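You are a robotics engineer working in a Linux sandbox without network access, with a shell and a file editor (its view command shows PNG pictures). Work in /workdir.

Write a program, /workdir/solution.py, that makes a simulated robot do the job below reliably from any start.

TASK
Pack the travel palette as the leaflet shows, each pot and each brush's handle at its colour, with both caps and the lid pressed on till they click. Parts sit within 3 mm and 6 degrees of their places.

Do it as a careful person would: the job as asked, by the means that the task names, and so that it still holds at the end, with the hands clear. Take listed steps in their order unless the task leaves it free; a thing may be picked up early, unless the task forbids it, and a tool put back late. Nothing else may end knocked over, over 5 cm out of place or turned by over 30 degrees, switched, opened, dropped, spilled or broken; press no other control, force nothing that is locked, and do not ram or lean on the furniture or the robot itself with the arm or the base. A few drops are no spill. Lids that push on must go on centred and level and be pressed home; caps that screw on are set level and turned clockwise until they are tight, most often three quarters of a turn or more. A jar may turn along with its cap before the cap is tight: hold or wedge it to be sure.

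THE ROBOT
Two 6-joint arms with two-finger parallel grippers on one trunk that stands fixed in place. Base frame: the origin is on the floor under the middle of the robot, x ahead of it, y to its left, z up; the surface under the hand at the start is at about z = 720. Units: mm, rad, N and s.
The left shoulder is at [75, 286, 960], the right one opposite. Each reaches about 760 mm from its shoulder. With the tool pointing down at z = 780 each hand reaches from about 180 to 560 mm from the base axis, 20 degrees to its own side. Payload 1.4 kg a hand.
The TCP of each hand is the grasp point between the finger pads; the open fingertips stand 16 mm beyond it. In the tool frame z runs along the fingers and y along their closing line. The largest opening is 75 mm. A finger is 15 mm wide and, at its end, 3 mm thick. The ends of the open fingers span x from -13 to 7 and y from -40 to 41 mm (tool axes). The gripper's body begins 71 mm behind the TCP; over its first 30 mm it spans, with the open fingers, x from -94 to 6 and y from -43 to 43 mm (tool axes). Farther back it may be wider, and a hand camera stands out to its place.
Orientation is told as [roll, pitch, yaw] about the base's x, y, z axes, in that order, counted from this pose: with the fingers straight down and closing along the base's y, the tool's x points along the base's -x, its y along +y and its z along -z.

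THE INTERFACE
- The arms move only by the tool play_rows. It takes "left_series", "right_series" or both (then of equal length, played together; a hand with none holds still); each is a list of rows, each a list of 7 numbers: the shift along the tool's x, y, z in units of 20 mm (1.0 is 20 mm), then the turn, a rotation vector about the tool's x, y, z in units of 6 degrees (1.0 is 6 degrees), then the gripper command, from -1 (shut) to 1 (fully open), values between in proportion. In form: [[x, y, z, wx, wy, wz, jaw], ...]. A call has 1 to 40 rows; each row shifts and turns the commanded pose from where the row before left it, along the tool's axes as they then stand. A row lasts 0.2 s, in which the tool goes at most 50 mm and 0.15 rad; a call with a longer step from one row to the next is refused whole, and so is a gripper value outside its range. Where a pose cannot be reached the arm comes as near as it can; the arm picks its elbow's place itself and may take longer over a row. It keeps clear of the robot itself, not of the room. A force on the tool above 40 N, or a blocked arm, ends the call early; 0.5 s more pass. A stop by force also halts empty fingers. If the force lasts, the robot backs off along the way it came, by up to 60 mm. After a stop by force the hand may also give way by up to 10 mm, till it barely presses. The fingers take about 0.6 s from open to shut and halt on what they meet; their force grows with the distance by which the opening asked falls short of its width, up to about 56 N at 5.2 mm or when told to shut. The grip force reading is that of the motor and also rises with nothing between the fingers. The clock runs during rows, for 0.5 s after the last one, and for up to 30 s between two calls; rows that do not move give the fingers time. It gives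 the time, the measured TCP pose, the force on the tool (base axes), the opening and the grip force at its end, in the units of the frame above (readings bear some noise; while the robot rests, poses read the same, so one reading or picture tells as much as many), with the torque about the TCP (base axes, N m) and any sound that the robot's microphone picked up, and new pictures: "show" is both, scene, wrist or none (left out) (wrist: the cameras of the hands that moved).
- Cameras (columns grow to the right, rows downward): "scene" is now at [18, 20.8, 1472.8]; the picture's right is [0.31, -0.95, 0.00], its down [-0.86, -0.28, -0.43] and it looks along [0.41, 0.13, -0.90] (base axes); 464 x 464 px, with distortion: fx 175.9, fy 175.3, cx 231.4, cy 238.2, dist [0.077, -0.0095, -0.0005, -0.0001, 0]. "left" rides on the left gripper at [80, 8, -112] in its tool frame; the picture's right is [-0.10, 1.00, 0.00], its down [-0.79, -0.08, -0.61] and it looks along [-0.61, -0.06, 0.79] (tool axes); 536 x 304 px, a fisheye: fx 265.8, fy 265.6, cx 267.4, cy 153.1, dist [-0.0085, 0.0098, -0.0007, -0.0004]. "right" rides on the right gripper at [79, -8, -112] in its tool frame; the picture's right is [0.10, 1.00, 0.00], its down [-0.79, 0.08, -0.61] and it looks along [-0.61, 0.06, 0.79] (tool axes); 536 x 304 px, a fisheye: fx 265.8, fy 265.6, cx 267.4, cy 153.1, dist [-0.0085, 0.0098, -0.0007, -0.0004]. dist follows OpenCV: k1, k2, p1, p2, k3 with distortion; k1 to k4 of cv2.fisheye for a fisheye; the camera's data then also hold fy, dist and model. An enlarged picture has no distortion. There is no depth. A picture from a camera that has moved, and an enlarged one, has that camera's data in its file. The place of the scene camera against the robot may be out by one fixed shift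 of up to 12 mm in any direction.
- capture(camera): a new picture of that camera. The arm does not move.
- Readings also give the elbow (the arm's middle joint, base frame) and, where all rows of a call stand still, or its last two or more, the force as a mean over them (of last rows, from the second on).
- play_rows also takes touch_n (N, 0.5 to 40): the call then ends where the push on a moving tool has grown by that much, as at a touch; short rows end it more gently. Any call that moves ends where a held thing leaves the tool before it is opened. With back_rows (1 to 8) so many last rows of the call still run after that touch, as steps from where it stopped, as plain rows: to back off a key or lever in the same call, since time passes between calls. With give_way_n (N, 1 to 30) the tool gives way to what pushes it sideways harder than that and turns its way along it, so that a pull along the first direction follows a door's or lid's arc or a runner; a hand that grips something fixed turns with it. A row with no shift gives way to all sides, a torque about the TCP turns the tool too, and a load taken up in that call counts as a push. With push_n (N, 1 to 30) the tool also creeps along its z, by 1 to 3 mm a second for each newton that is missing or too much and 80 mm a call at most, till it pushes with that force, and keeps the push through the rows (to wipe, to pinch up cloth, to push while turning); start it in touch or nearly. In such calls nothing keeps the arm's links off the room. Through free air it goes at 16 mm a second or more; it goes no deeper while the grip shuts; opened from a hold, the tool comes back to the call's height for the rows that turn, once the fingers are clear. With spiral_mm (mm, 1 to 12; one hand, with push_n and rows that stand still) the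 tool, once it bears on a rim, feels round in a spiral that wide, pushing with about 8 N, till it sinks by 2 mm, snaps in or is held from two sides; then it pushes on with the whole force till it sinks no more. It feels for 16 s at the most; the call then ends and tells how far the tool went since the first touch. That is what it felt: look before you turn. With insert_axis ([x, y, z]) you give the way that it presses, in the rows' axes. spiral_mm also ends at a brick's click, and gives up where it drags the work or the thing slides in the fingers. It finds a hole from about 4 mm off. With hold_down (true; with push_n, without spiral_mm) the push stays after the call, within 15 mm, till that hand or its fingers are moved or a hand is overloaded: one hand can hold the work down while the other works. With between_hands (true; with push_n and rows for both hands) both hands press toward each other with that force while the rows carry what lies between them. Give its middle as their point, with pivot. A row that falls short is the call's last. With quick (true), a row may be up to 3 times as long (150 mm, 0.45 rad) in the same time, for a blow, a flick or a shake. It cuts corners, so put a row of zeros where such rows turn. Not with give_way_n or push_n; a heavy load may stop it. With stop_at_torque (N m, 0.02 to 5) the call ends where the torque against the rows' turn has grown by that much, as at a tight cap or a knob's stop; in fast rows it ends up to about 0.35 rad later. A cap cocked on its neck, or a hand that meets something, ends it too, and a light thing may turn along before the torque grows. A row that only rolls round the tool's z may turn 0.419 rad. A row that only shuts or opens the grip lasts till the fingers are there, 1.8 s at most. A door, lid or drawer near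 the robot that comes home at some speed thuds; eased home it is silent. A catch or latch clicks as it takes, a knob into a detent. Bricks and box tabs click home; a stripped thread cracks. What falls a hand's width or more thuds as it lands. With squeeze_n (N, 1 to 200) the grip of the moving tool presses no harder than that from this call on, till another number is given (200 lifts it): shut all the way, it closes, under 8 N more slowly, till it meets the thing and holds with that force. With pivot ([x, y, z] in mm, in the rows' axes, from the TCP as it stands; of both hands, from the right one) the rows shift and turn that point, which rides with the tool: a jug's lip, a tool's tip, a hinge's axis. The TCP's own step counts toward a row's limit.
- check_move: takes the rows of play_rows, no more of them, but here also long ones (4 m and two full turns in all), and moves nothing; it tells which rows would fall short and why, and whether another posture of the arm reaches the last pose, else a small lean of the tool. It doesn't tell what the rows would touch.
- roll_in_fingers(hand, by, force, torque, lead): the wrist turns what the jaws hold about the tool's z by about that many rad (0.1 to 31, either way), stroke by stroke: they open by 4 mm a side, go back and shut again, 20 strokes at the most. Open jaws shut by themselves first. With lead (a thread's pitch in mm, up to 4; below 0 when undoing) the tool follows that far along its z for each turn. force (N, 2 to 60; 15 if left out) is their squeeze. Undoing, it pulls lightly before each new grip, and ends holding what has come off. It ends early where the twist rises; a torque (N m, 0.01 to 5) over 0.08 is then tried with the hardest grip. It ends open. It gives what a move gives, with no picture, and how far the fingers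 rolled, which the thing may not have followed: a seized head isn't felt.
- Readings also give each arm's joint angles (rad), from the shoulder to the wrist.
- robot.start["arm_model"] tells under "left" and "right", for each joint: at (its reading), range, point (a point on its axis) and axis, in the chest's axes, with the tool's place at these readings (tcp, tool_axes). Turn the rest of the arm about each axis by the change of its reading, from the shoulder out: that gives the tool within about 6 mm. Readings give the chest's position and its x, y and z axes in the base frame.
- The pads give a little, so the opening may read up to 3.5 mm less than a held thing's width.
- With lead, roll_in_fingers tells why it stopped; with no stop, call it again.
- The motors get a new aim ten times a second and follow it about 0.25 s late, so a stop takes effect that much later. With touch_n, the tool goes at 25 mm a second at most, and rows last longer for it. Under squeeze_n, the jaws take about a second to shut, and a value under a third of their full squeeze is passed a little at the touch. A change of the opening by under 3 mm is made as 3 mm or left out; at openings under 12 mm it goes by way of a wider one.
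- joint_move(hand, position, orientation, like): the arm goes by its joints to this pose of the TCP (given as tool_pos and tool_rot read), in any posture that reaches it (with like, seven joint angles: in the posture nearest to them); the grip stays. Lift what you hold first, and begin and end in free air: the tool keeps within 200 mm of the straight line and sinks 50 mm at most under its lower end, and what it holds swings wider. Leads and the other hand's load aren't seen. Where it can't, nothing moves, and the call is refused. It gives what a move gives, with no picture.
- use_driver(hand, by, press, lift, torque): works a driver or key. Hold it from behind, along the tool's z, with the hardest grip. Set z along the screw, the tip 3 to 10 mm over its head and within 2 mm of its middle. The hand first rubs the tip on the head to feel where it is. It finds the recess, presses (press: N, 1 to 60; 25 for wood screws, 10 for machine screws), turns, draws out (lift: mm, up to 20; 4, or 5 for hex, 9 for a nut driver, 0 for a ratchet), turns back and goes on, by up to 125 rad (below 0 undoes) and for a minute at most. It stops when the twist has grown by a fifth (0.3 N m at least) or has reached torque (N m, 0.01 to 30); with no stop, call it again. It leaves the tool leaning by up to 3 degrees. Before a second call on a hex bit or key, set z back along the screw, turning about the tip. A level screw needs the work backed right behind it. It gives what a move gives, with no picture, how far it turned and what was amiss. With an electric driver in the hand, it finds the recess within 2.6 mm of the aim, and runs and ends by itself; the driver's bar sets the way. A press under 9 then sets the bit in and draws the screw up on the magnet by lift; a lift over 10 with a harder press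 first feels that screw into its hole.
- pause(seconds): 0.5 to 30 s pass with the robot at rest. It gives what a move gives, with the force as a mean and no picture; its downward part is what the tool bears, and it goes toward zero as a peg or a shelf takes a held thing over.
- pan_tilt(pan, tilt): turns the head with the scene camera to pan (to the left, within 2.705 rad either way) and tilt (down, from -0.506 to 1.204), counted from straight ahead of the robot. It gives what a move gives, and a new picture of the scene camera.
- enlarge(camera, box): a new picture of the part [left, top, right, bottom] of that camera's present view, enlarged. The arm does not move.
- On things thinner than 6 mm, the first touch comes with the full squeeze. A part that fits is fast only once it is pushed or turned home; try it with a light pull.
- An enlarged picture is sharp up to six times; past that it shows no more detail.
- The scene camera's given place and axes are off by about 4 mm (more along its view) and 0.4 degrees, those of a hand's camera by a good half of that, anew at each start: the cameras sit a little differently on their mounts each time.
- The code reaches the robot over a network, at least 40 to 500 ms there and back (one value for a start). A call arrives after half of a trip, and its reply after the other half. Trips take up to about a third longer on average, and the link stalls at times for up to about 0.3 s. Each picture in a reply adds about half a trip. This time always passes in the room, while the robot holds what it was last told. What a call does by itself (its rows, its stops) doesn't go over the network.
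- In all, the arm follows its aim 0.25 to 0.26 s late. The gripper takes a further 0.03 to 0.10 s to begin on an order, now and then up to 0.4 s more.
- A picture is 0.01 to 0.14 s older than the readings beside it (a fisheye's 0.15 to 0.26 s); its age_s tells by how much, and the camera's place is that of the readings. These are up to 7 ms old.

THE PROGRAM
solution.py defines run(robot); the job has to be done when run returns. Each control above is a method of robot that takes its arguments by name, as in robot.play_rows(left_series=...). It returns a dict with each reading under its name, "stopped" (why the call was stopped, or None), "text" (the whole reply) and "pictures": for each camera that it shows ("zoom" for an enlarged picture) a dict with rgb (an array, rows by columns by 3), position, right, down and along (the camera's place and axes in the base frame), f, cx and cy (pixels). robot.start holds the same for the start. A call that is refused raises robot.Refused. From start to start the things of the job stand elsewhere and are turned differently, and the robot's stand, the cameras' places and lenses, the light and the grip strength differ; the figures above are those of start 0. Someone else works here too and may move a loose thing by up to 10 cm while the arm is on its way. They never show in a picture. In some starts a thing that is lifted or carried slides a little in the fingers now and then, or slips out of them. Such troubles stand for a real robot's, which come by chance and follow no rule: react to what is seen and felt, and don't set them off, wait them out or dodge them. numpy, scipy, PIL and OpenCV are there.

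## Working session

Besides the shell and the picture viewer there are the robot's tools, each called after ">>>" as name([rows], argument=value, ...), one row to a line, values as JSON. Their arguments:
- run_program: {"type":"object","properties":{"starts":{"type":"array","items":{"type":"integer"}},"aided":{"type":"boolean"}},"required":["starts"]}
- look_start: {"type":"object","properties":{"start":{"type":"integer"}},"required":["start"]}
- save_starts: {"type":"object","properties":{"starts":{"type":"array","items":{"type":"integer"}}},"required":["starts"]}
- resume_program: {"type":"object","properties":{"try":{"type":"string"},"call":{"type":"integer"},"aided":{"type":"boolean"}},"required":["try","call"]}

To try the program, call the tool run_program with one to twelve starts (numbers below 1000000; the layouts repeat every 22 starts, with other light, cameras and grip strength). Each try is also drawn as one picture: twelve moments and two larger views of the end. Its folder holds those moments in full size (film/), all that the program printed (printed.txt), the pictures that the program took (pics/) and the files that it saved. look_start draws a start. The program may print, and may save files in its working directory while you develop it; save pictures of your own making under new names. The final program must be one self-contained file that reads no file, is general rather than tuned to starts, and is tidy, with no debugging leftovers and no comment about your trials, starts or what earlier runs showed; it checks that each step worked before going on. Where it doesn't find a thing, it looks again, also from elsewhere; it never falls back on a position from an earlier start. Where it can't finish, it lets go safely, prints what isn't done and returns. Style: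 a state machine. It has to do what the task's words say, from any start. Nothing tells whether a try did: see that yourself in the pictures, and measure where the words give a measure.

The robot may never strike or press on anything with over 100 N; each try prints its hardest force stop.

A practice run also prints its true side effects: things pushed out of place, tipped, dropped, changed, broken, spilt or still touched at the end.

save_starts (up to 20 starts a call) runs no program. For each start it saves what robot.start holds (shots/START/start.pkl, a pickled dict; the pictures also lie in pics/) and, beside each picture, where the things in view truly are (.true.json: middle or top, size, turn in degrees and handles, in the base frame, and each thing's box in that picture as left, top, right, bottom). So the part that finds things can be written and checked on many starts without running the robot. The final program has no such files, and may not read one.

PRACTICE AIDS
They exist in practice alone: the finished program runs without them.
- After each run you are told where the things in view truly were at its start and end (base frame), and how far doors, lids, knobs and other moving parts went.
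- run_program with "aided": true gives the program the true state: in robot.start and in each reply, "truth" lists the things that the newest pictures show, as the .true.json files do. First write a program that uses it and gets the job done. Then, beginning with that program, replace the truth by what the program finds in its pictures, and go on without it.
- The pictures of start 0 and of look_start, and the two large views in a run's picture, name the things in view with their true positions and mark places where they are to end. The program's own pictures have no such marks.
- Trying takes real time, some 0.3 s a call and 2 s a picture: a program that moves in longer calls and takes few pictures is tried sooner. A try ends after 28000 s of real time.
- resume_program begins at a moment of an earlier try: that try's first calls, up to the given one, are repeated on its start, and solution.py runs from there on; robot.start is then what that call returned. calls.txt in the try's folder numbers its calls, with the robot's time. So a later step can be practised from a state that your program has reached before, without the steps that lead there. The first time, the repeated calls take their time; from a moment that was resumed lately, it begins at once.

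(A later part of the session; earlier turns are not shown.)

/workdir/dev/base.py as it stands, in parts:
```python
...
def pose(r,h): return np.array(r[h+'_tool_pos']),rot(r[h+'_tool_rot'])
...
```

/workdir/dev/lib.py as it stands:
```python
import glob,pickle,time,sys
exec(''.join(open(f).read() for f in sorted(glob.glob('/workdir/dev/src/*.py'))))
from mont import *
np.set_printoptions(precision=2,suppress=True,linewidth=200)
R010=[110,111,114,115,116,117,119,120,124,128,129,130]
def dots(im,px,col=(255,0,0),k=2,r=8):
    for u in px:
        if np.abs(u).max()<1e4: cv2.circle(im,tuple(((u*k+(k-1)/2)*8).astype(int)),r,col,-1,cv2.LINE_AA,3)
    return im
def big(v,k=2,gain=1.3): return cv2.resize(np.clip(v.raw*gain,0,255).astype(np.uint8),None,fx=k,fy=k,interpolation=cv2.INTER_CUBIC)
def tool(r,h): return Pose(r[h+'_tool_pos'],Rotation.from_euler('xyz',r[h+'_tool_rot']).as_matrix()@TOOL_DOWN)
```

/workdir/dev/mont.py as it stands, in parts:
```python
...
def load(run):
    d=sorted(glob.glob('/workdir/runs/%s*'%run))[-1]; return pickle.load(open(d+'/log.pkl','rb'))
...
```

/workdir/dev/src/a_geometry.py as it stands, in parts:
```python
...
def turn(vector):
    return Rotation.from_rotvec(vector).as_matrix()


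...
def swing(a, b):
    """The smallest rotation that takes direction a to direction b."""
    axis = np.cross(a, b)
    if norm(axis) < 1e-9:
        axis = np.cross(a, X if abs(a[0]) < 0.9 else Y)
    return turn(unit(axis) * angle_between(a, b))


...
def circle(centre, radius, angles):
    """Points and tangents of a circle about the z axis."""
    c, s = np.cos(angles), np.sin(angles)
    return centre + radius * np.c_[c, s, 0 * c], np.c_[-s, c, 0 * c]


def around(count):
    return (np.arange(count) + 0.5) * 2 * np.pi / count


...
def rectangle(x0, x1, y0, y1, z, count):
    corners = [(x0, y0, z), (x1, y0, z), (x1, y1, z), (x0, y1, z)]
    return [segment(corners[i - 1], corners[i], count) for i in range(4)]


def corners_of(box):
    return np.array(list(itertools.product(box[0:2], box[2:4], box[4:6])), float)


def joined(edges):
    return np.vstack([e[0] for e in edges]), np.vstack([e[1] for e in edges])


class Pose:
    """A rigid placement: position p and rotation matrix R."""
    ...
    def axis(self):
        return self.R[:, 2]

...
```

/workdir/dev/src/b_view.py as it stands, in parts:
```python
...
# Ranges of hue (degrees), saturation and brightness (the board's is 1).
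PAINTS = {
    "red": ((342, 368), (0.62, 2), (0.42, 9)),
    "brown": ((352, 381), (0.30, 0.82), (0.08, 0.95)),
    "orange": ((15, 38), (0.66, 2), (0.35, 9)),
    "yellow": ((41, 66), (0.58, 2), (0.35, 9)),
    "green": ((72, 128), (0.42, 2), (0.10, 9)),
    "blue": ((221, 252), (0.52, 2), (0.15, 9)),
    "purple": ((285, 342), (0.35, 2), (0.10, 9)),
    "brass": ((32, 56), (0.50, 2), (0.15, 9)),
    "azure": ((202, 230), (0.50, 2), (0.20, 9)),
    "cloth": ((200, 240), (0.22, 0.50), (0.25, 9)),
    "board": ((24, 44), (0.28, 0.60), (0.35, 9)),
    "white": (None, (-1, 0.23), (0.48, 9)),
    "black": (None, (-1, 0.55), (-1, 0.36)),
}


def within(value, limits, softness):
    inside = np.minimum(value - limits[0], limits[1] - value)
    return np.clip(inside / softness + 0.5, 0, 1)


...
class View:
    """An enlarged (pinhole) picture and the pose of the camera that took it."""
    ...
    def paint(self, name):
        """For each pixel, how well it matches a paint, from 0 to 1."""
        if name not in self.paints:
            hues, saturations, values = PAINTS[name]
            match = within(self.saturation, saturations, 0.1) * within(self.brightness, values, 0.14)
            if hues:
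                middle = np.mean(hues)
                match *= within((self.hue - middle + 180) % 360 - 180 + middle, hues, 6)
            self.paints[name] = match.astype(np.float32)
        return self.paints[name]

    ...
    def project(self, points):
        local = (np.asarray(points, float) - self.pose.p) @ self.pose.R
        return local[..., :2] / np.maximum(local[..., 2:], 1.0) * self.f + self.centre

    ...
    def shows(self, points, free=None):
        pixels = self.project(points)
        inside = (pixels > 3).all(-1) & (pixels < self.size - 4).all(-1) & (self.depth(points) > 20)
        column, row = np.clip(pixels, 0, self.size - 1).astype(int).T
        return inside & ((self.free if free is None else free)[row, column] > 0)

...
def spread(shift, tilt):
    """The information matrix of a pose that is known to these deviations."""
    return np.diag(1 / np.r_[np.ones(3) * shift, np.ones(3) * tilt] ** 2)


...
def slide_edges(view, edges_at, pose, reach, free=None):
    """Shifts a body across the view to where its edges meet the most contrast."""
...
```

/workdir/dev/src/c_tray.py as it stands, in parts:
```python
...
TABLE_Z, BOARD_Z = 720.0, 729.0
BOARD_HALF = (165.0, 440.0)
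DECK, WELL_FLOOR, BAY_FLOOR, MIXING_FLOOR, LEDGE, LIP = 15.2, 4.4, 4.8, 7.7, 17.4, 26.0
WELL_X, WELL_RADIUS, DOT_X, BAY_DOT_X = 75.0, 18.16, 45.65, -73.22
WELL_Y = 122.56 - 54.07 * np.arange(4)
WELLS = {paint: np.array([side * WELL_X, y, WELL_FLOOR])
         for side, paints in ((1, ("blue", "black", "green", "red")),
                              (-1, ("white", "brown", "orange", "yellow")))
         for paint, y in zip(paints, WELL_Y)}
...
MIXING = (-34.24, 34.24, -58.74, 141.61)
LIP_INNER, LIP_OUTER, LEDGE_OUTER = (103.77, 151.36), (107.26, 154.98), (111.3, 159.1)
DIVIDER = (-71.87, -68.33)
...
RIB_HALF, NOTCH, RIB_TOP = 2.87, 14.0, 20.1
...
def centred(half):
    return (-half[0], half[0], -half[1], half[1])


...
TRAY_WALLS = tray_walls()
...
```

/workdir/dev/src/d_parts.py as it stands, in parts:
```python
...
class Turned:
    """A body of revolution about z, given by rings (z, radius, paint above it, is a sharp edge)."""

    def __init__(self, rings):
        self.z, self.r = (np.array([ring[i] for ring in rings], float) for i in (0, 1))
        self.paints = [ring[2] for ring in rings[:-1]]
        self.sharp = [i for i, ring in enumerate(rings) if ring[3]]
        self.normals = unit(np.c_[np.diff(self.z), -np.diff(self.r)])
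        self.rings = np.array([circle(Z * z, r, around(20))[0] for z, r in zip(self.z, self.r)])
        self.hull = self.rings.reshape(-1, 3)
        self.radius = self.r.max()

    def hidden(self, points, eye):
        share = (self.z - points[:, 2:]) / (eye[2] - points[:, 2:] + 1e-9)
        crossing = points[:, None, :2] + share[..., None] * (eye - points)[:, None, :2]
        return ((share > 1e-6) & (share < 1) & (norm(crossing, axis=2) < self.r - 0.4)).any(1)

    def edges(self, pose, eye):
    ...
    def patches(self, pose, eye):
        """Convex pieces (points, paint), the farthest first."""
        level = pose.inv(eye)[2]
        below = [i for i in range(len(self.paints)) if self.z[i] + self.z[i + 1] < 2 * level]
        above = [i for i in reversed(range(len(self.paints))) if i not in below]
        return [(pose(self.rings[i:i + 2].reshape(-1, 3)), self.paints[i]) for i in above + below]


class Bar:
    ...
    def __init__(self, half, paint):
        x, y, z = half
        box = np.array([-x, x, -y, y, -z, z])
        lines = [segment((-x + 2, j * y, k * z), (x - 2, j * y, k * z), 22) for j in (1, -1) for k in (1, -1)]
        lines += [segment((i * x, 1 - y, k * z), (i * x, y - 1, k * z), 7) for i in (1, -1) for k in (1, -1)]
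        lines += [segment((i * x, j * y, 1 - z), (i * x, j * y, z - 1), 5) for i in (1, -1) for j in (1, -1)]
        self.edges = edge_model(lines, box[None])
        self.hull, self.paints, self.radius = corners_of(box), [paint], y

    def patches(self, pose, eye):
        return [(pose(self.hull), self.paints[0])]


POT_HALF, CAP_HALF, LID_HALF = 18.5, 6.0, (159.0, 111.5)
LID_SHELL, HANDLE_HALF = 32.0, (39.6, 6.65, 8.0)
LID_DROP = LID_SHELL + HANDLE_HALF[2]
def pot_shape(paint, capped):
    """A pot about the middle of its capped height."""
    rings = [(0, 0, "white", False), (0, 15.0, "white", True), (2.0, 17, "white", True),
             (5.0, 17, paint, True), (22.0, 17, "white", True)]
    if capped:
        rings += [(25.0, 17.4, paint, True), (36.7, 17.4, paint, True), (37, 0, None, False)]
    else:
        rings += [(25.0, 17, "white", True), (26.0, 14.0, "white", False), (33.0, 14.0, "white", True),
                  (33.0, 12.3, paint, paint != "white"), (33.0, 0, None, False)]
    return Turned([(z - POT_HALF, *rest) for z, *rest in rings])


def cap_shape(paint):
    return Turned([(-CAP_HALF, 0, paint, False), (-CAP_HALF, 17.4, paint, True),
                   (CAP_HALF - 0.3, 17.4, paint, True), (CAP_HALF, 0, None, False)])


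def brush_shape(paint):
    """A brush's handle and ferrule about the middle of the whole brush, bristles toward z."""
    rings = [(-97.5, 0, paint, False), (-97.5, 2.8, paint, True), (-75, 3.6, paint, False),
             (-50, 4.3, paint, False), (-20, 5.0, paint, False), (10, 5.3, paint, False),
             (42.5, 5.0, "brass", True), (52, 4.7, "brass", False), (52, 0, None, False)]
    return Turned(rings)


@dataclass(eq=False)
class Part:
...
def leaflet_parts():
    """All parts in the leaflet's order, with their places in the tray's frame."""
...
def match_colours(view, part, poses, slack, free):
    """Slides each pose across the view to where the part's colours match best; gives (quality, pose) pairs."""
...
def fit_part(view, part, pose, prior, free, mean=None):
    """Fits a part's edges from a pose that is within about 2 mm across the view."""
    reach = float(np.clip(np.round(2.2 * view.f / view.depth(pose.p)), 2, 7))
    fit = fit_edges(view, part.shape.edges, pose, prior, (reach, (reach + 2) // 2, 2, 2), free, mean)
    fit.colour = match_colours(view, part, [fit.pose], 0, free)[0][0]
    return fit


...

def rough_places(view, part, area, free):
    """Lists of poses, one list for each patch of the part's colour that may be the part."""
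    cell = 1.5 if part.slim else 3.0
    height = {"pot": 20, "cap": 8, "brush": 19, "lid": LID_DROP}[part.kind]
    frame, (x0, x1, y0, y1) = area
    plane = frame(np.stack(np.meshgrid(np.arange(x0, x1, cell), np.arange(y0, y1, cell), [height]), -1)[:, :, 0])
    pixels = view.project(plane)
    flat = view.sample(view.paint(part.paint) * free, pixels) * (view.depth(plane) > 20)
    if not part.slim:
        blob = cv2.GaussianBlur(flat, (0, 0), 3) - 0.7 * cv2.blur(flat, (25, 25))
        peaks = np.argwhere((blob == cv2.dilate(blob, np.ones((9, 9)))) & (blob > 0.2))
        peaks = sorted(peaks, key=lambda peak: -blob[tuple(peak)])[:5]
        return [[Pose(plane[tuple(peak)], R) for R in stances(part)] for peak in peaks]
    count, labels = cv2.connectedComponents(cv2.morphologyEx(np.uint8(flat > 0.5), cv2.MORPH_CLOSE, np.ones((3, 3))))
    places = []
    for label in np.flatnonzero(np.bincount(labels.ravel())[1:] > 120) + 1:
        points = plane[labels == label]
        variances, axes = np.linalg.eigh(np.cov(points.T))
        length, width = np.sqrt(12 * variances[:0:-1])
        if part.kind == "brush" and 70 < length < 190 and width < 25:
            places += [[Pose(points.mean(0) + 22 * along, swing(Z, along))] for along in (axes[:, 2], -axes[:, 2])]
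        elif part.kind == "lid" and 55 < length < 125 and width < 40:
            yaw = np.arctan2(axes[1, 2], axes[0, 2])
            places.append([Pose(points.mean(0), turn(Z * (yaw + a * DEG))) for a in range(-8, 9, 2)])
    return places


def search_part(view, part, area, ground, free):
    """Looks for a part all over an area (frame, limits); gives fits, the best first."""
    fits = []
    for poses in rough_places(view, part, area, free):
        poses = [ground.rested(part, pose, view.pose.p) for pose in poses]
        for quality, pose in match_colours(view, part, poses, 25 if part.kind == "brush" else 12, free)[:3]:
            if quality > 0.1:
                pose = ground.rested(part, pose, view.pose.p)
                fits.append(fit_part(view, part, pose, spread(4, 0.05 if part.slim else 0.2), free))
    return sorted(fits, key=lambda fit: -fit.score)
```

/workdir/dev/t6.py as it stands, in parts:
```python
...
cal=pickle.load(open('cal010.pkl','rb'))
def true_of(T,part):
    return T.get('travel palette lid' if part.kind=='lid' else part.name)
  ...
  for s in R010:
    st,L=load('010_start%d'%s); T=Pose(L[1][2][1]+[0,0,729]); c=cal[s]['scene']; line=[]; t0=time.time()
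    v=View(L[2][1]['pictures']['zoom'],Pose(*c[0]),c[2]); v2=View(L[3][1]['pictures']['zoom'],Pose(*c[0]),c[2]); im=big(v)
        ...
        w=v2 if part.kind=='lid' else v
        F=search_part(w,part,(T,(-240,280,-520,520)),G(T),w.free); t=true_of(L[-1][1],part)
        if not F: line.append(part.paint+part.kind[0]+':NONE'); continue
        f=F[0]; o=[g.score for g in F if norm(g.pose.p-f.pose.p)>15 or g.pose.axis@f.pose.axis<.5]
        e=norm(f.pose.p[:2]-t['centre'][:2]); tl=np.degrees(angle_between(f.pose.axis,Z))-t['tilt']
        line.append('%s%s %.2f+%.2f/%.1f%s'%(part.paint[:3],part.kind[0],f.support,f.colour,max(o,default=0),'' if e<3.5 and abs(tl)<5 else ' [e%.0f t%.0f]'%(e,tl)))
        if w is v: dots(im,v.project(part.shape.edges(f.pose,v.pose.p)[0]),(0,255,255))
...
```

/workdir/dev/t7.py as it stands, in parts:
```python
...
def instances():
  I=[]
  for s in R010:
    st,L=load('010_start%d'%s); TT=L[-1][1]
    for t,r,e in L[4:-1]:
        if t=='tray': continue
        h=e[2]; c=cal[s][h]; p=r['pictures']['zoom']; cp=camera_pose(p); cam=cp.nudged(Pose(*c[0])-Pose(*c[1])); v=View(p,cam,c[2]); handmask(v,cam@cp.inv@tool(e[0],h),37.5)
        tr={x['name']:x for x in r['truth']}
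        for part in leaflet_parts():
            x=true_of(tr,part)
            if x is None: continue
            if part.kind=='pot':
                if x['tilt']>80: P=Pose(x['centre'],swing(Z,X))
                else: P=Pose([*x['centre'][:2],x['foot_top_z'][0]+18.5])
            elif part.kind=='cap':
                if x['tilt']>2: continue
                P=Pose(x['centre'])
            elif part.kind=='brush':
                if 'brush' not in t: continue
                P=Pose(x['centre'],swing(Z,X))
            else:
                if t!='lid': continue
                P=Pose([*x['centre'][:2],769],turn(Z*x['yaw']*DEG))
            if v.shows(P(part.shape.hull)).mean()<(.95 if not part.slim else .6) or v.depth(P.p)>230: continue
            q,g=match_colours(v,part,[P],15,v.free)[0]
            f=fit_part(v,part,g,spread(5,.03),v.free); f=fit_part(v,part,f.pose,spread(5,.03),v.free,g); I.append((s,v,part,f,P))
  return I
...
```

View /workdir/pics/m.png

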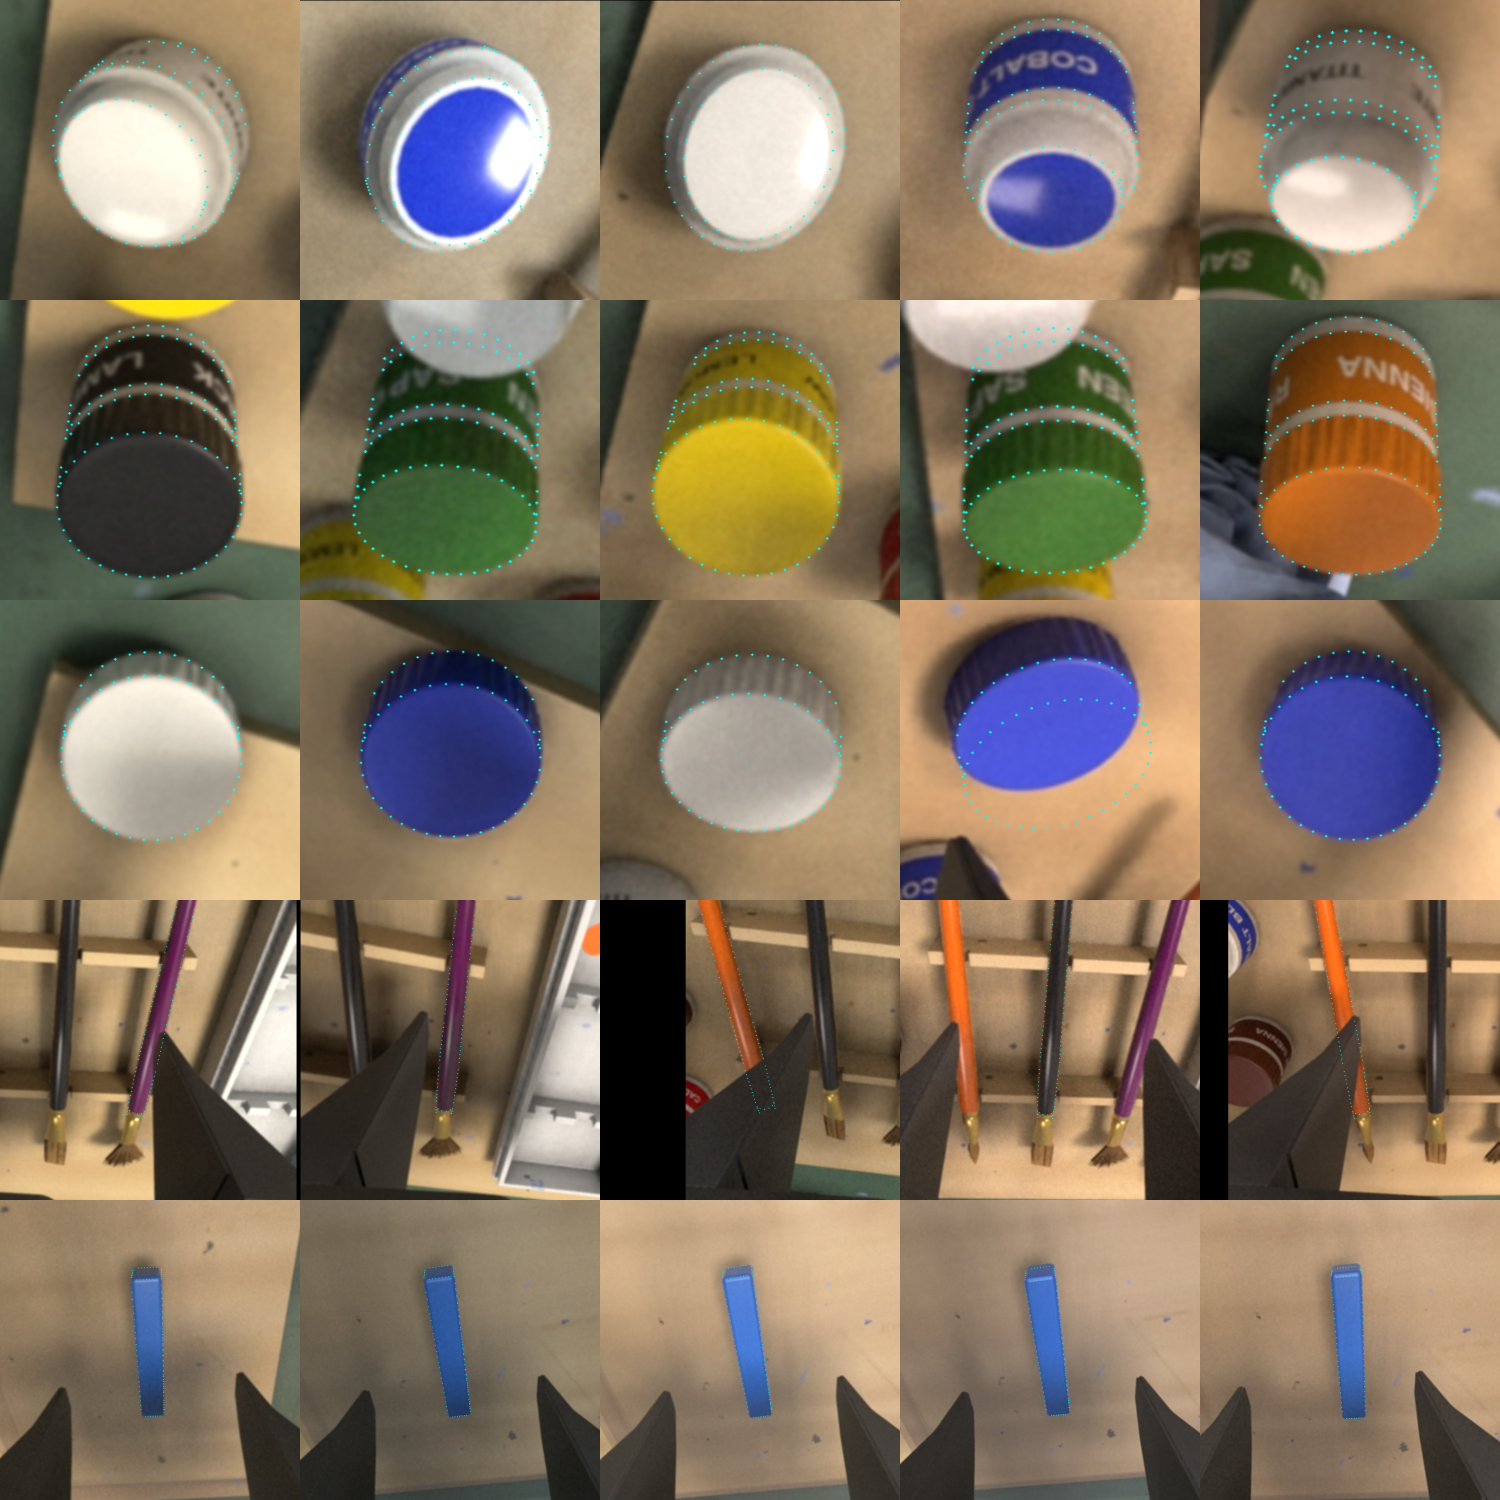

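```bash
cd /workdir/dev; python3 - <<'E'
import re
s=open('src/d_parts.py').read()
s=s.replace('''    rings = [(0, 0, "white", False), (0, 15.0, "white", True), (2.0, 17, "white", True),
             (5.0, 17, paint, True), (22.0, 17, "white", True)]''','''    rings = [(0, 0, "white", False), (0, 15.2, "white", True), (1.6, 16.8, "white", True),
             (5.0, 16.95, paint, paint != "white"), (21.55, 17.05, "white", paint != "white")]''')
s=s.replace('[(25.0, 17.4, paint, True), (36.7, 17.4, paint, True), (37, 0, None, False)]','[(25.1, 17.3, paint, True), (36.2, 17.3, paint, True), (36.5, 0, None, False)]')
s=s.replace('''[(25.0, 17, "white", True), (26.0, 14.0, "white", False), (33.0, 14.0, "white", True),
                  (33.0, 12.3, paint, paint != "white"), (33.0, 0, None, False)]''','''[(24.7, 17, "white", True), (26.0, 13.5, "white", False), (32.8, 13.55, "white", True),
                  (32.8, 12.1, paint, paint != "white"), (32.8, 0, None, False)]''')
s=s.replace('POT_HALF, CAP_HALF, LID_HALF = 18.5, 6.0,','POT_HALF, CAP_HALF, LID_HALF = 18.25, 5.7,').replace('(-CAP_HALF, 17.4, paint','(-CAP_HALF, 17.3, paint').replace('(CAP_HALF - 0.3, 17.4,','(CAP_HALF - 0.3, 17.3,')
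s=s.replace('''(-97.5, 2.8, paint, True), (-75, 3.6, paint, False),
             (-50, 4.3, paint, False), (-20, 5.0, paint, False), (10, 5.3, paint, False),
             (42.5, 5.0, "brass", True), (52, 4.7, "brass", False)''','''(-97.5, 3.05, paint, True), (-50, 4.05, paint, False),
             (-20, 4.6, paint, False), (10, 5.25, paint, False),
             (42.5, 5.05, "brass", True), (52, 4.55, "brass", False)''')
open('src/d_parts.py','w').write(s)
E
cat > t8.py <<'E'
from t7 import *
import collections
I=[(x,'w') for x in instances()]
for s in R010:
    st,L=load('010_start%d'%s); c=cal[s]['scene']
    for part in leaflet_parts():
        r=L[3 if part.kind=='lid' else 2][1]; v=View(r['pictures']['zoom'],Pose(*c[0]),c[2]); x=true_of({x['name']:x for x in r['truth']},part)
        if x is None or (part.kind=='cap' and x['tilt']>2): continue
        P=Pose(x['centre'],swing(Z,X)) if x['tilt']>80 else Pose([*x['centre'][:2],769],turn(Z*x['yaw']*DEG)) if part.kind=='lid' else Pose(x['centre']) if part.kind=='cap' else Pose([*x['centre'][:2],x['foot_top_z'][0]+18.3])
        g=slide_edges(v,part.shape.edges,P,3); I.append(((s,v,part,fit_part(v,part,g,spread(2,.01),v.free),P),'s'))
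S=collections.defaultdict(list)
for (s,v,part,f,P),cam in I:
    if f.support<.7: continue
    lab_=np.zeros(v.free.shape,np.uint8); ps=sorted(set(part.shape.paints))
    for pts,p in part.shape.patches(f.pose,v.pose.p): cv2.fillConvexPoly(lab_,cv2.convexHull((v.project(pts)*16).astype(np.int32)),ps.index(p)+1,shift=4)
    for i,p in enumerate(ps):
        m=(cv2.erode(np.uint8(lab_==i+1),np.ones((3,3)))>0)&(v.free>0)
        if m.sum()>20:
            d=np.c_[v.hue[m],v.saturation[m],v.brightness[m]]; S[(p if p==part.paint or p=='brass' else 'band',part.kind if p==part.paint else '',cam)].append(d[np.random.randint(len(d),size=200)])
    if part.kind=='pot' and part.paint=='red':
        T=Pose([*(np.round((np.array(P.p[:2])-0))),0])
for s in R010:
    st,L=load('010_start%d'%s); c=cal[s]['scene']; v=View(L[2][1]['pictures']['zoom'],Pose(*c[0]),c[2]); T=Pose(L[1][2][1]+[0,0,729]); rng=np.random.default_rng(0)
    for n,b in(('board',(-100,150,-320,-170,0)),('table',(-100,150,-452,-445,-9)),('table2',(-215,-180,-400,-250,-9)),('cloth',(240,280,-380,-320,10)),('tray',(-30,90,-140,-80,5))):
        Q=T(np.c_[rng.uniform(b[0],b[1],300),rng.uniform(b[2],b[3],300),np.full(300,b[4])]); Q=Q[v.shows(Q)]
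        if len(Q): u=v.project(Q).astype(int); S[(n,'','s')].append(np.c_[v.hue[u[:,1],u[:,0]],v.saturation[u[:,1],u[:,0]],v.brightness[u[:,1],u[:,0]]])
for k in sorted(S):
    d=np.vstack(S[k]); 
    if k[0] in('red','brown'): d[:,0]=(d[:,0]+180)%360-180
    q=np.percentile(d,[3,15,50,85,97],axis=0); print('%-16s'%' '.join(k),np.round(q[:,0]).astype(int),q[:,1],q[:,2])
E
python3 t8.py
```

```text
azure lid s      [219 219 220 223 229] [0.27 0.41 0.58 0.64 0.65] [0.41 0.46 0.87 1.14 1.16]
azure lid w      [218 218 219 221 226] [0.34 0.57 0.64 0.67 0.69] [0.58 0.77 1.07 1.19 1.32]
band  s          [ 20  33  40  50 332] [0.02 0.05 0.08 0.11 0.15] [0.58 0.71 0.99 1.17 1.3 ]
band  w          [24 32 41 54 88] [0.04 0.08 0.17 0.27 0.34] [0.41 0.52 0.7  0.92 1.29]
black brush s    [  8  18  28  36 343] [0.02 0.04 0.1  0.21 0.28] [0.26 0.29 0.33 0.39 0.51]
black brush w    [  4  15  30 329 356] [0.01 0.02 0.07 0.26 0.4 ] [0.22 0.26 0.32 0.43 0.78]
black pot s      [  7  24  40 282 350] [0.01 0.02 0.05 0.28 0.4 ] [0.14 0.19 0.27 0.32 0.49]
black pot w      [ 10  31 103 307 350] [0.01 0.02 0.05 0.31 0.41] [0.12 0.16 0.22 0.29 0.49]
blue cap s       [232 232 233 234 240] [0.53 0.67 0.71 0.74 0.75] [0.58 0.98 1.16 1.22 1.23]
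blue cap w       [231 233 234 237 245] [0.37 0.53 0.63 0.68 0.75] [0.4  0.61 0.99 1.33 1.45]
blue pot s       [232 232 233 237 243] [0.35 0.46 0.71 0.76 0.78] [0.5  0.66 1.16 1.23 1.31]
blue pot w       [231 232 234 239 247] [0.2  0.43 0.68 0.78 0.82] [0.4  0.51 0.91 1.32 1.45]
board  s         [22 34 36 37 44] [0.26 0.33 0.35 0.43 0.74] [0.39 0.64 0.95 1.13 1.19]
brass  s         [34 38 41 44 47] [0.33 0.42 0.53 0.6  0.64] [0.56 0.62 0.79 1.08 1.32]
brass  w         [35 38 42 44 46] [0.29 0.46 0.52 0.57 0.62] [0.5  0.67 0.88 1.11 1.4 ]
brown pot s      [11 11 13 19 22] [0.38 0.42 0.46 0.59 0.67] [0.31 0.41 0.61 0.63 0.64]
brown pot w      [ 9 11 13 21 26] [0.31 0.38 0.49 0.62 0.69] [0.25 0.33 0.48 0.62 0.77]
cloth  s         [157 217 219 221 223] [0.22 0.25 0.27 0.29 0.33] [0.08 0.37 0.73 0.92 1.  ]
green pot s      [ 84  90 102 104 104] [0.31 0.5  0.55 0.61 0.65] [0.34 0.45 0.68 0.7  0.72]
green pot w      [ 76  89 102 105 108] [0.24 0.37 0.5  0.62 0.69] [0.26 0.35 0.57 0.73 0.82]
orange brush s   [20 21 22 22 23] [0.66 0.72 0.77 0.79 0.81] [0.96 1.07 1.23 1.31 1.35]
orange brush w   [17 19 22 24 24] [0.49 0.67 0.8  0.86 0.89] [0.76 0.93 1.28 1.46 1.63]
orange pot s     [28 29 30 30 31] [0.49 0.69 0.79 0.83 0.88] [0.56 0.76 1.08 1.16 1.22]
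orange pot w     [27 28 29 31 32] [0.32 0.69 0.79 0.85 0.88] [0.35 0.46 0.64 0.82 1.1 ]
purple brush s   [314 315 317 325 333] [0.33 0.4  0.46 0.5  0.53] [0.44 0.49 0.57 0.63 0.7 ]
purple brush w   [308 313 316 326 347] [0.18 0.35 0.49 0.6  0.69] [0.36 0.44 0.58 0.7  0.97]
red pot s        [-1 -1  0  4  7] [0.57 0.69 0.71 0.8  0.84] [0.52 0.68 1.11 1.16 1.17]
red pot w        [-2 -2  0  6 10] [0.49 0.67 0.75 0.83 0.87] [0.46 0.58 0.83 1.08 1.21]
table  s         [ 52  96 126 133 137] [0.09 0.16 0.18 0.22 0.83] [0.28 0.33 0.42 0.51 1.32]
table2  s        [ 38 113 128 134 310] [0.01 0.15 0.17 0.2  0.25] [0.18 0.24 0.53 0.58 0.6 ]
tray  s          [ 15  47 185 254 338] [0.   0.   0.01 0.01 0.02] [0.68 0.95 1.12 1.21 1.26]
white cap s      [32 36 41 46 52] [0.03 0.04 0.04 0.06 0.15] [0.77 1.27 1.35 1.42 1.43]
white cap w      [30 35 40 48 60] [0.03 0.03 0.04 0.08 0.21] [0.55 0.82 1.1  1.5  1.81]
white pot s      [31 35 41 47 55] [0.03 0.04 0.07 0.13 0.17] [0.65 0.82 1.16 1.41 1.46]
white pot w      [30 35 41 51 97] [0.02 0.03 0.06 0.13 0.18] [0.49 0.64 0.98 1.47 1.65]
yellow pot s     [48 49 51 52 52] [0.73 0.78 0.81 0.87 0.92] [0.59 0.76 1.31 1.35 1.37]
yellow pot w     [48 49 50 52 53] [0.63 0.68 0.77 0.88 0.92] [0.47 0.65 1.   1.27 1.36]
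```

```bash
cd /workdir/dev; python3 - <<'E'
import re
s=open('src/b_view.py').read()
a=s.index('PAINTS = {'); b=s.index('def within')
s=s[:a]+'''PAINTS = {
    "red": ((346, 369), (0.52, 2), (0.40, 9)),
    "brown": ((5, 26), (0.28, 0.73), (0.15, 0.90)),
    "orange": ((13, 35), (0.58, 2), (0.30, 9)),
    "brass": ((37, 50), (0.42, 0.72), (0.35, 9)),
    "yellow": ((44, 62), (0.58, 2), (0.35, 9)),
    "green": ((70, 118), (0.32, 2), (0.15, 9)),
    "azure": ((206, 228), (0.38, 2), (0.20, 9)),
    "blue": ((227, 260), (0.33, 2), (0.20, 9)),
    "purple": ((292, 346), (0.27, 2), (0.20, 9)),
    "white": (None, (-1, 0.26), (0.47, 9)),
    "black": (None, (-1, 0.36), (-1, 0.45)),
    "board": ((27, 44), (0.25, 0.52), (0.35, 9)),
    "table": ((90, 165), (0.09, 0.34), (0.22, 0.9)),
    "cloth": ((204, 230), (0.14, 0.40), (0.20, 9)),
}


'''+s[b:]
s=s.replace('''            self.paints[name] = match.astype''','''            else:
                match *= 1 - np.maximum(self.paint("table"), self.paint("cloth"))
            self.paints[name] = match.astype''')
open('src/b_view.py','w').write(s)

s=open('src/d_parts.py').read()
s=s.replace('''    def __init__(self, rings):
        self.z''','''    def __init__(self, rings, bulk=()):
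        self.z''')
s=s.replace('''        self.radius = self.r.max()

    def hidden''','''        self.radius = self.r.max()
        self.solids = [self.hull, *bulk]
        run = np.r_[0, np.cumsum(np.hypot(np.diff(self.z), np.diff(self.r)))]
        self.skin = np.vstack([circle(Z * np.interp(s, run, self.z), max(np.interp(s, run, self.r) - 1, 0), around(12))[0]
                               for s in np.linspace(0, run[-1], int(run[-1] / 4))])

    def hidden''')
s=s.replace('''        self.hull, self.paints, self.radius = corners_of(box), [paint], y
''','''        self.hull, self.paints, self.radius = corners_of(box), [paint], y
        self.solids = [self.hull, corners_of((*centred(LID_HALF), -LID_DROP, -z))]
        self.skin = joined(rectangle(*centred(np.array(LID_HALF) - 1), -LID_DROP, 40))[0]
''')
s=s.replace('''    return Turned(rings)


@data''','''    return Turned(rings, [corners_of((-6, 6, -9, 9, 52, 97.5))])


@data''')
a=s.index('def search_part')
s=s[:a]+'''def best_stances(view, part, poses, ground, free, slack):
    """Fits the poses that suit both the ground and the colours in the view; gives fits, the best first."""
    poses = [ground.rested(part, pose, view.pose.p) for pose in poses]
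    uneven = not part.slim and ground.uneven(poses[0].p)
    poses = [pose for pose in poses if uneven or not leaning(pose)]
    fits = []
    for quality, pose in match_colours(view, part, poses, slack, free)[:4]:
        if quality > 0:
            pose = ground.rested(part, pose, view.pose.p)
            give = 0.15 if leaning(pose) else 0.025
            fit = fit_part(view, part, pose, spread(4, [give, give, 0.2]), free)
            fit.colour -= leaning(pose) * (0.25 if part.kind == "pot" else 0.05)
            fits.append(fit)
    return sorted(fits, key=lambda fit: -fit.score)


def search_part(view, part, ground, free):
    """Looks for a part all over the work area; gives one fit for each likely place, the best first."""
    fits = []
    for poses in rough_places(view, part, ground.tray, free):
        fits += best_stances(view, part, poses, ground, free, 25 if part.kind == "brush" else 13)[:1]
    return sorted(fits, key=lambda fit: -fit.score)


'''
s=s.replace('''def rough_places(view, part, area, free):''','''def leaning(pose):
    return 0.17 < abs(pose.axis[2]) < 0.985


def rough_places(view, part, tray, free):''')
s=s.replace('''    frame, (x0, x1, y0, y1) = area
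    plane = frame(''','''    x0, x1, y0, y1 = WORK_AREA
    plane = tray(''')
s=s.replace("blob > 0.2))","blob > 0.12))")
open('src/d_parts.py','w').write(s)
s=open('src/c_tray.py').read()
s=s.replace('BOARD_HALF = (165.0, 440.0)\n','BOARD_HALF = (165.0, 440.0)\nWORK_AREA = (-235, 290, -530, 530)\nREST_X, REST_Y, REST_SLOTS = (-54.5, 27.4), (-303, -188), (-199.5, -246, -291.5)\n')
open('src/c_tray.py','w').write(s)
E
cat > src/e_ground.py <<'E'
# ---------------------------------------------------------------- heights

class Ground:
    """A map of heights in the world, on a millimetre grid in the tray's frame."""
    LOW, SIZE = np.array([-330, -660]), (760, 1320)

    def __init__(self, tray, heights=None):
        self.tray, self.grown = tray, {}
        self.heights = self.scenery() if heights is None else heights

    def scenery(self):
        heights = np.full(self.SIZE, TABLE_Z - BOARD_Z, np.float32)

        def fill(x0, x1, y0, y1, z):
            (i0, j0), (i1, j1) = np.round(np.array([[x0, y0], [x1, y1]]) - self.LOW).astype(int)
            heights[i0:i1 + 1, j0:j1 + 1] = z
        fill(*centred(BOARD_HALF), 0)
        fill(-LIP_INNER[0], LIP_INNER[0], DIVIDER[0], LIP_INNER[1], DECK)
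        fill(-LIP_INNER[0], LIP_INNER[0], -LIP_INNER[1], DIVIDER[0], BAY_FLOOR)
        fill(*MIXING, MIXING_FLOOR)
        for well in WELLS.values():
            cv2.circle(heights, tuple(int(v) for v in np.round(well[:2] - self.LOW)[::-1]), 19, WELL_FLOOR, -1)
        for box in sorted(TRAY_WALLS, key=lambda box: box[5]):
            fill(*box[:4], box[5])
        for x in REST_X:
            fill(x - RIB_HALF, x + RIB_HALF, *REST_Y, RIB_TOP + 1)
            for y in REST_SLOTS:
                fill(x - RIB_HALF, x + RIB_HALF, y - 6, y + 6, NOTCH + 1)
        return heights + np.float32(BOARD_Z)

    def cells(self, points):
        index = np.round(self.tray.inv(points)[..., :2] - self.LOW).astype(int)
        return np.clip(index[..., 0], 0, self.SIZE[0] - 1), np.clip(index[..., 1], 0, self.SIZE[1] - 1)

    def under(self, points, margin=0):
        """The greatest height within a margin of each point."""
        if margin not in self.grown:
            disc = cv2.getStructuringElement(cv2.MORPH_ELLIPSE, (2 * margin + 1,) * 2)
            self.grown[margin] = cv2.dilate(self.heights, disc)
        return self.grown[margin][self.cells(points)]

    def uneven(self, point):
        return np.ptp(self.under(circle(point, 18, around(24))[0])) > 4

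    def with_parts(self, parts):
        heights = self.heights.copy()
        for part in parts:
            for solid in part.shape.solids:
                points, inside = part.pose(solid), np.zeros(self.SIZE, np.uint8)
                cv2.fillConvexPoly(inside, cv2.convexHull(np.int32(np.c_[self.cells(points)][:, ::-1])), 1)
                np.maximum(heights, inside * np.float32(points[:, 2].max()), out=heights)
        return Ground(self.tray, heights)

    def rested(self, part, pose, eye):
        """Slides a part along the line of sight to the lowest place where it isn't in the ground."""
        skin = part.shape.skin @ pose.R.T
        skin = skin[skin[:, 2] < skin[:, 2].min() + 16]
        levels = np.arange(TABLE_Z, BOARD_Z + 45) - (np.vstack(part.shape.solids) @ pose.R[2]).min()
        places = eye + np.outer((levels - eye[2]) / (pose.p[2] - eye[2]), pose.p - eye)
        points = places[:, None] + skin
        clear = (points[..., 2] > self.under(points) - 0.6).all(1)
        return Pose(places[np.argmax(clear)], pose.R)


E
sed -i 's/F=search_part(w,part,(T,(-240,280,-520,520)),G(T),w.free)/F=search_part(w,part,g,w.free)/; s/line=\[\]; t0/line=[]; g=Ground(T); t0/; s/o=\[g.score for g in F if norm(g.pose.p-f.pose.p)>15 or g.pose.axis@f.pose.axis<.5\]/o=[k.score for k in F if norm(k.pose.p-f.pose.p)>15 or k.pose.axis@f.pose.axis<.5]/; s/%s%s %.2f+%.2f\/%.1f%s/%s%s %.1f+%.1f\/%.1f%s/' t6.py; python3 t6.py
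```

```text
110 1.8s redp 0.8+0.5/0.0|grep 0.9+0.7/0.0|blap 0.8+0.3/0.7|blup 0.8+0.7/0.3|yelp 0.7+0.7/0.0|orap 0.9+0.5/0.8|brop 0.8+0.7/0.0|whip 0.9+0.9/1.3|whic 1.0+0.9/1.6|bluc 0.9+0.9/0.0|blab 0.9+0.6/0.9|purb 0.9+0.6/1.0|orab 1.0+0.8/1.1|azul 1.0+0.5/0.0
111 1.7s redp 0.8+0.6/0.0|grep 0.9+0.7/0.0|blap 0.8+0.6/0.7|blup 0.7+0.7/0.4|yelp 0.8+0.7/0.0|orap 0.9+0.6/0.0|brop 0.8+0.8/0.0|whip 0.9+0.9/1.2|whic 1.0+0.9/1.5|bluc 1.0+0.9/0.7|blab 1.0+0.6/1.2|purb 0.9+0.7/1.0 [e4 t0]|orab 1.0+0.8/1.2|azul 1.0+0.6/0.0
114 2.0s redp 0.9+0.6/0.0|grep 0.8+0.8/0.0|blap 0.8+0.7/0.8|blup 0.7+0.8/0.4|yelp 0.8+0.7/0.0|orap 1.0+0.6/0.8|brop 0.9+0.8/0.0|whip 0.9+0.9/1.5|whic 0.8+0.9/1.5 [e6 t2]|bluc 1.0+0.9/0.8|blab 1.0+0.5/0.9|purb 0.9+0.7/1.1|orab 1.0+0.8/1.1|azul 1.0+0.7/0.0
115 1.6s redp 0.9+0.6/0.0|grep 0.9+0.8/0.0|blap 0.9+0.6/0.6|blup 0.7+0.8/0.4|yelp 0.9+0.7/0.0|orap 1.0+0.6/0.9|brop 0.9+0.8/0.0|whip 1.0+0.9/1.3|whic 0.9+0.9/1.5|bluc 1.0+0.9/0.7|blab 1.0+0.6/1.0|purb 0.9+0.7/1.1 [e4 t1]|orab 1.0+0.8/1.2|azul 1.0+0.4/0.0
116 1.8s redp 0.9+0.6/0.9|grep 0.9+0.7/0.0|blap 0.8+0.7/0.9|blup 0.7+0.7/0.5|yelp 0.8+0.7/0.0|orap 0.8+0.5/0.9|brop 0.9+0.8/0.0|whip 0.9+0.9/1.4|whic 1.0+0.9/1.5|bluc 0.9+0.9/0.6|blab 1.0+0.6/0.9|purb 0.9+0.7/1.1 [e4 t-0]|orab 1.0+0.8/1.1|azul 1.0+0.7/0.0
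117 1.9s redp 0.9+0.6/0.6|grep 0.9+0.7/0.0|blap 0.8+0.6/0.8|blup 0.8+0.7/0.5|yelp 0.8+0.8/0.0|orap 0.9+0.6/0.8|brop 0.9+0.8/0.0|whip 0.9+0.9/1.2|whic 1.0+0.9/1.7|bluc 1.0+0.9/0.9|blab 1.0+0.5/1.0|purb 0.9+0.7/1.1|orab 1.0+0.8/1.2|azul 1.0+0.6/0.0
119 1.8s redp 0.9+0.7/0.0|grep 0.9+0.8/0.0|blap 0.8+0.6/0.8|blup 0.7+0.8/0.5|yelp 0.9+0.8/0.0|orap 1.0+0.6/0.8|brop 0.8+0.7/0.0|whip 1.0+0.9/1.2|whic 0.9+0.9/1.7|bluc 1.0+0.8/0.9|blab 1.0+0.6/1.0|purb 0.9+0.7/1.1|orab 0.9+0.9/1.1|azul 1.0+0.4/0.0
120 1.5s redp 0.9+0.6/0.0|grep 0.9+0.7/0.0|blap 0.9+0.6/-0.0|blup 0.7+0.8/0.4|yelp 0.9+0.7/0.0|orap 1.0+0.6/0.0|brop 0.8+0.8/0.0|whip 0.9+0.9/1.2|whic 1.0+0.9/1.5|bluc 1.0+0.9/0.7|blab 1.0+0.5/1.2|purb 0.9+0.6/1.0|orab 1.0+0.8/1.1|azul 1.0+0.4/0.0
124 1.9s redp 0.9+0.5/0.7|grep 0.9+0.7/0.0|blap 0.8+0.4/0.7|blup 0.8+0.7/0.4|yelp 0.8+0.7/0.0|orap 0.9+0.4/0.8|brop 0.8+0.7/0.0|whip 0.9+0.9/1.5|whic 1.0+0.9/1.7|bluc 0.8+0.9/0.0|blab 1.0+0.5/1.0|purb 0.9+0.6/1.1|orab 1.0+0.8/1.2|azul 1.0+0.5/0.0
128 1.9s redp 0.9+0.5/0.8|grep 0.9+0.7/0.0|blap 0.8+0.6/0.8|blup 0.8+0.7/0.5|yelp 0.7+0.7/0.0|orap 0.9+0.5/0.9|brop 0.9+0.7/0.0|whip 1.0+0.9/1.3|whic 0.9+0.9/1.7|bluc 0.9+0.8/0.0|blab 0.9+0.5/0.9|purb 0.9+0.6/1.0 [e6 t0]|orab 1.0+0.8/1.2|azul 1.0+0.6/0.0
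129 1.9s redp 0.9+0.6/0.9|grep 0.9+0.7/0.0|blap 0.8+0.7/0.8|blup 0.7+0.7/0.3|yelp 0.8+0.7/0.0|orap 1.0+0.6/0.9|brop 0.9+0.8/0.0|whip 0.9+0.9/1.3|whic 1.0+0.9/1.7|bluc 0.8+0.9/0.6|blab 0.9+0.6/1.0|purb 0.9+0.6/1.0|orab 1.0+0.8/1.1|azul 1.0+0.5/0.0
130 1.9s redp 0.9+0.6/0.6|grep 0.9+0.7/0.8|blap 0.8+0.5/0.7|blup 0.8+0.7/0.0|yelp 0.7+0.7/0.8|orap 0.9+0.4/0.9|brop 0.9+0.7/0.0|whip 0.9+0.9/1.4|whic 1.0+0.9/1.7|bluc 0.6+0.0/0.0|blab 1.0+0.5/1.1|purb 0.9+0.6/1.2|orab 0.9+0.7/1.1|azul 1.0+0.6/0.0
```

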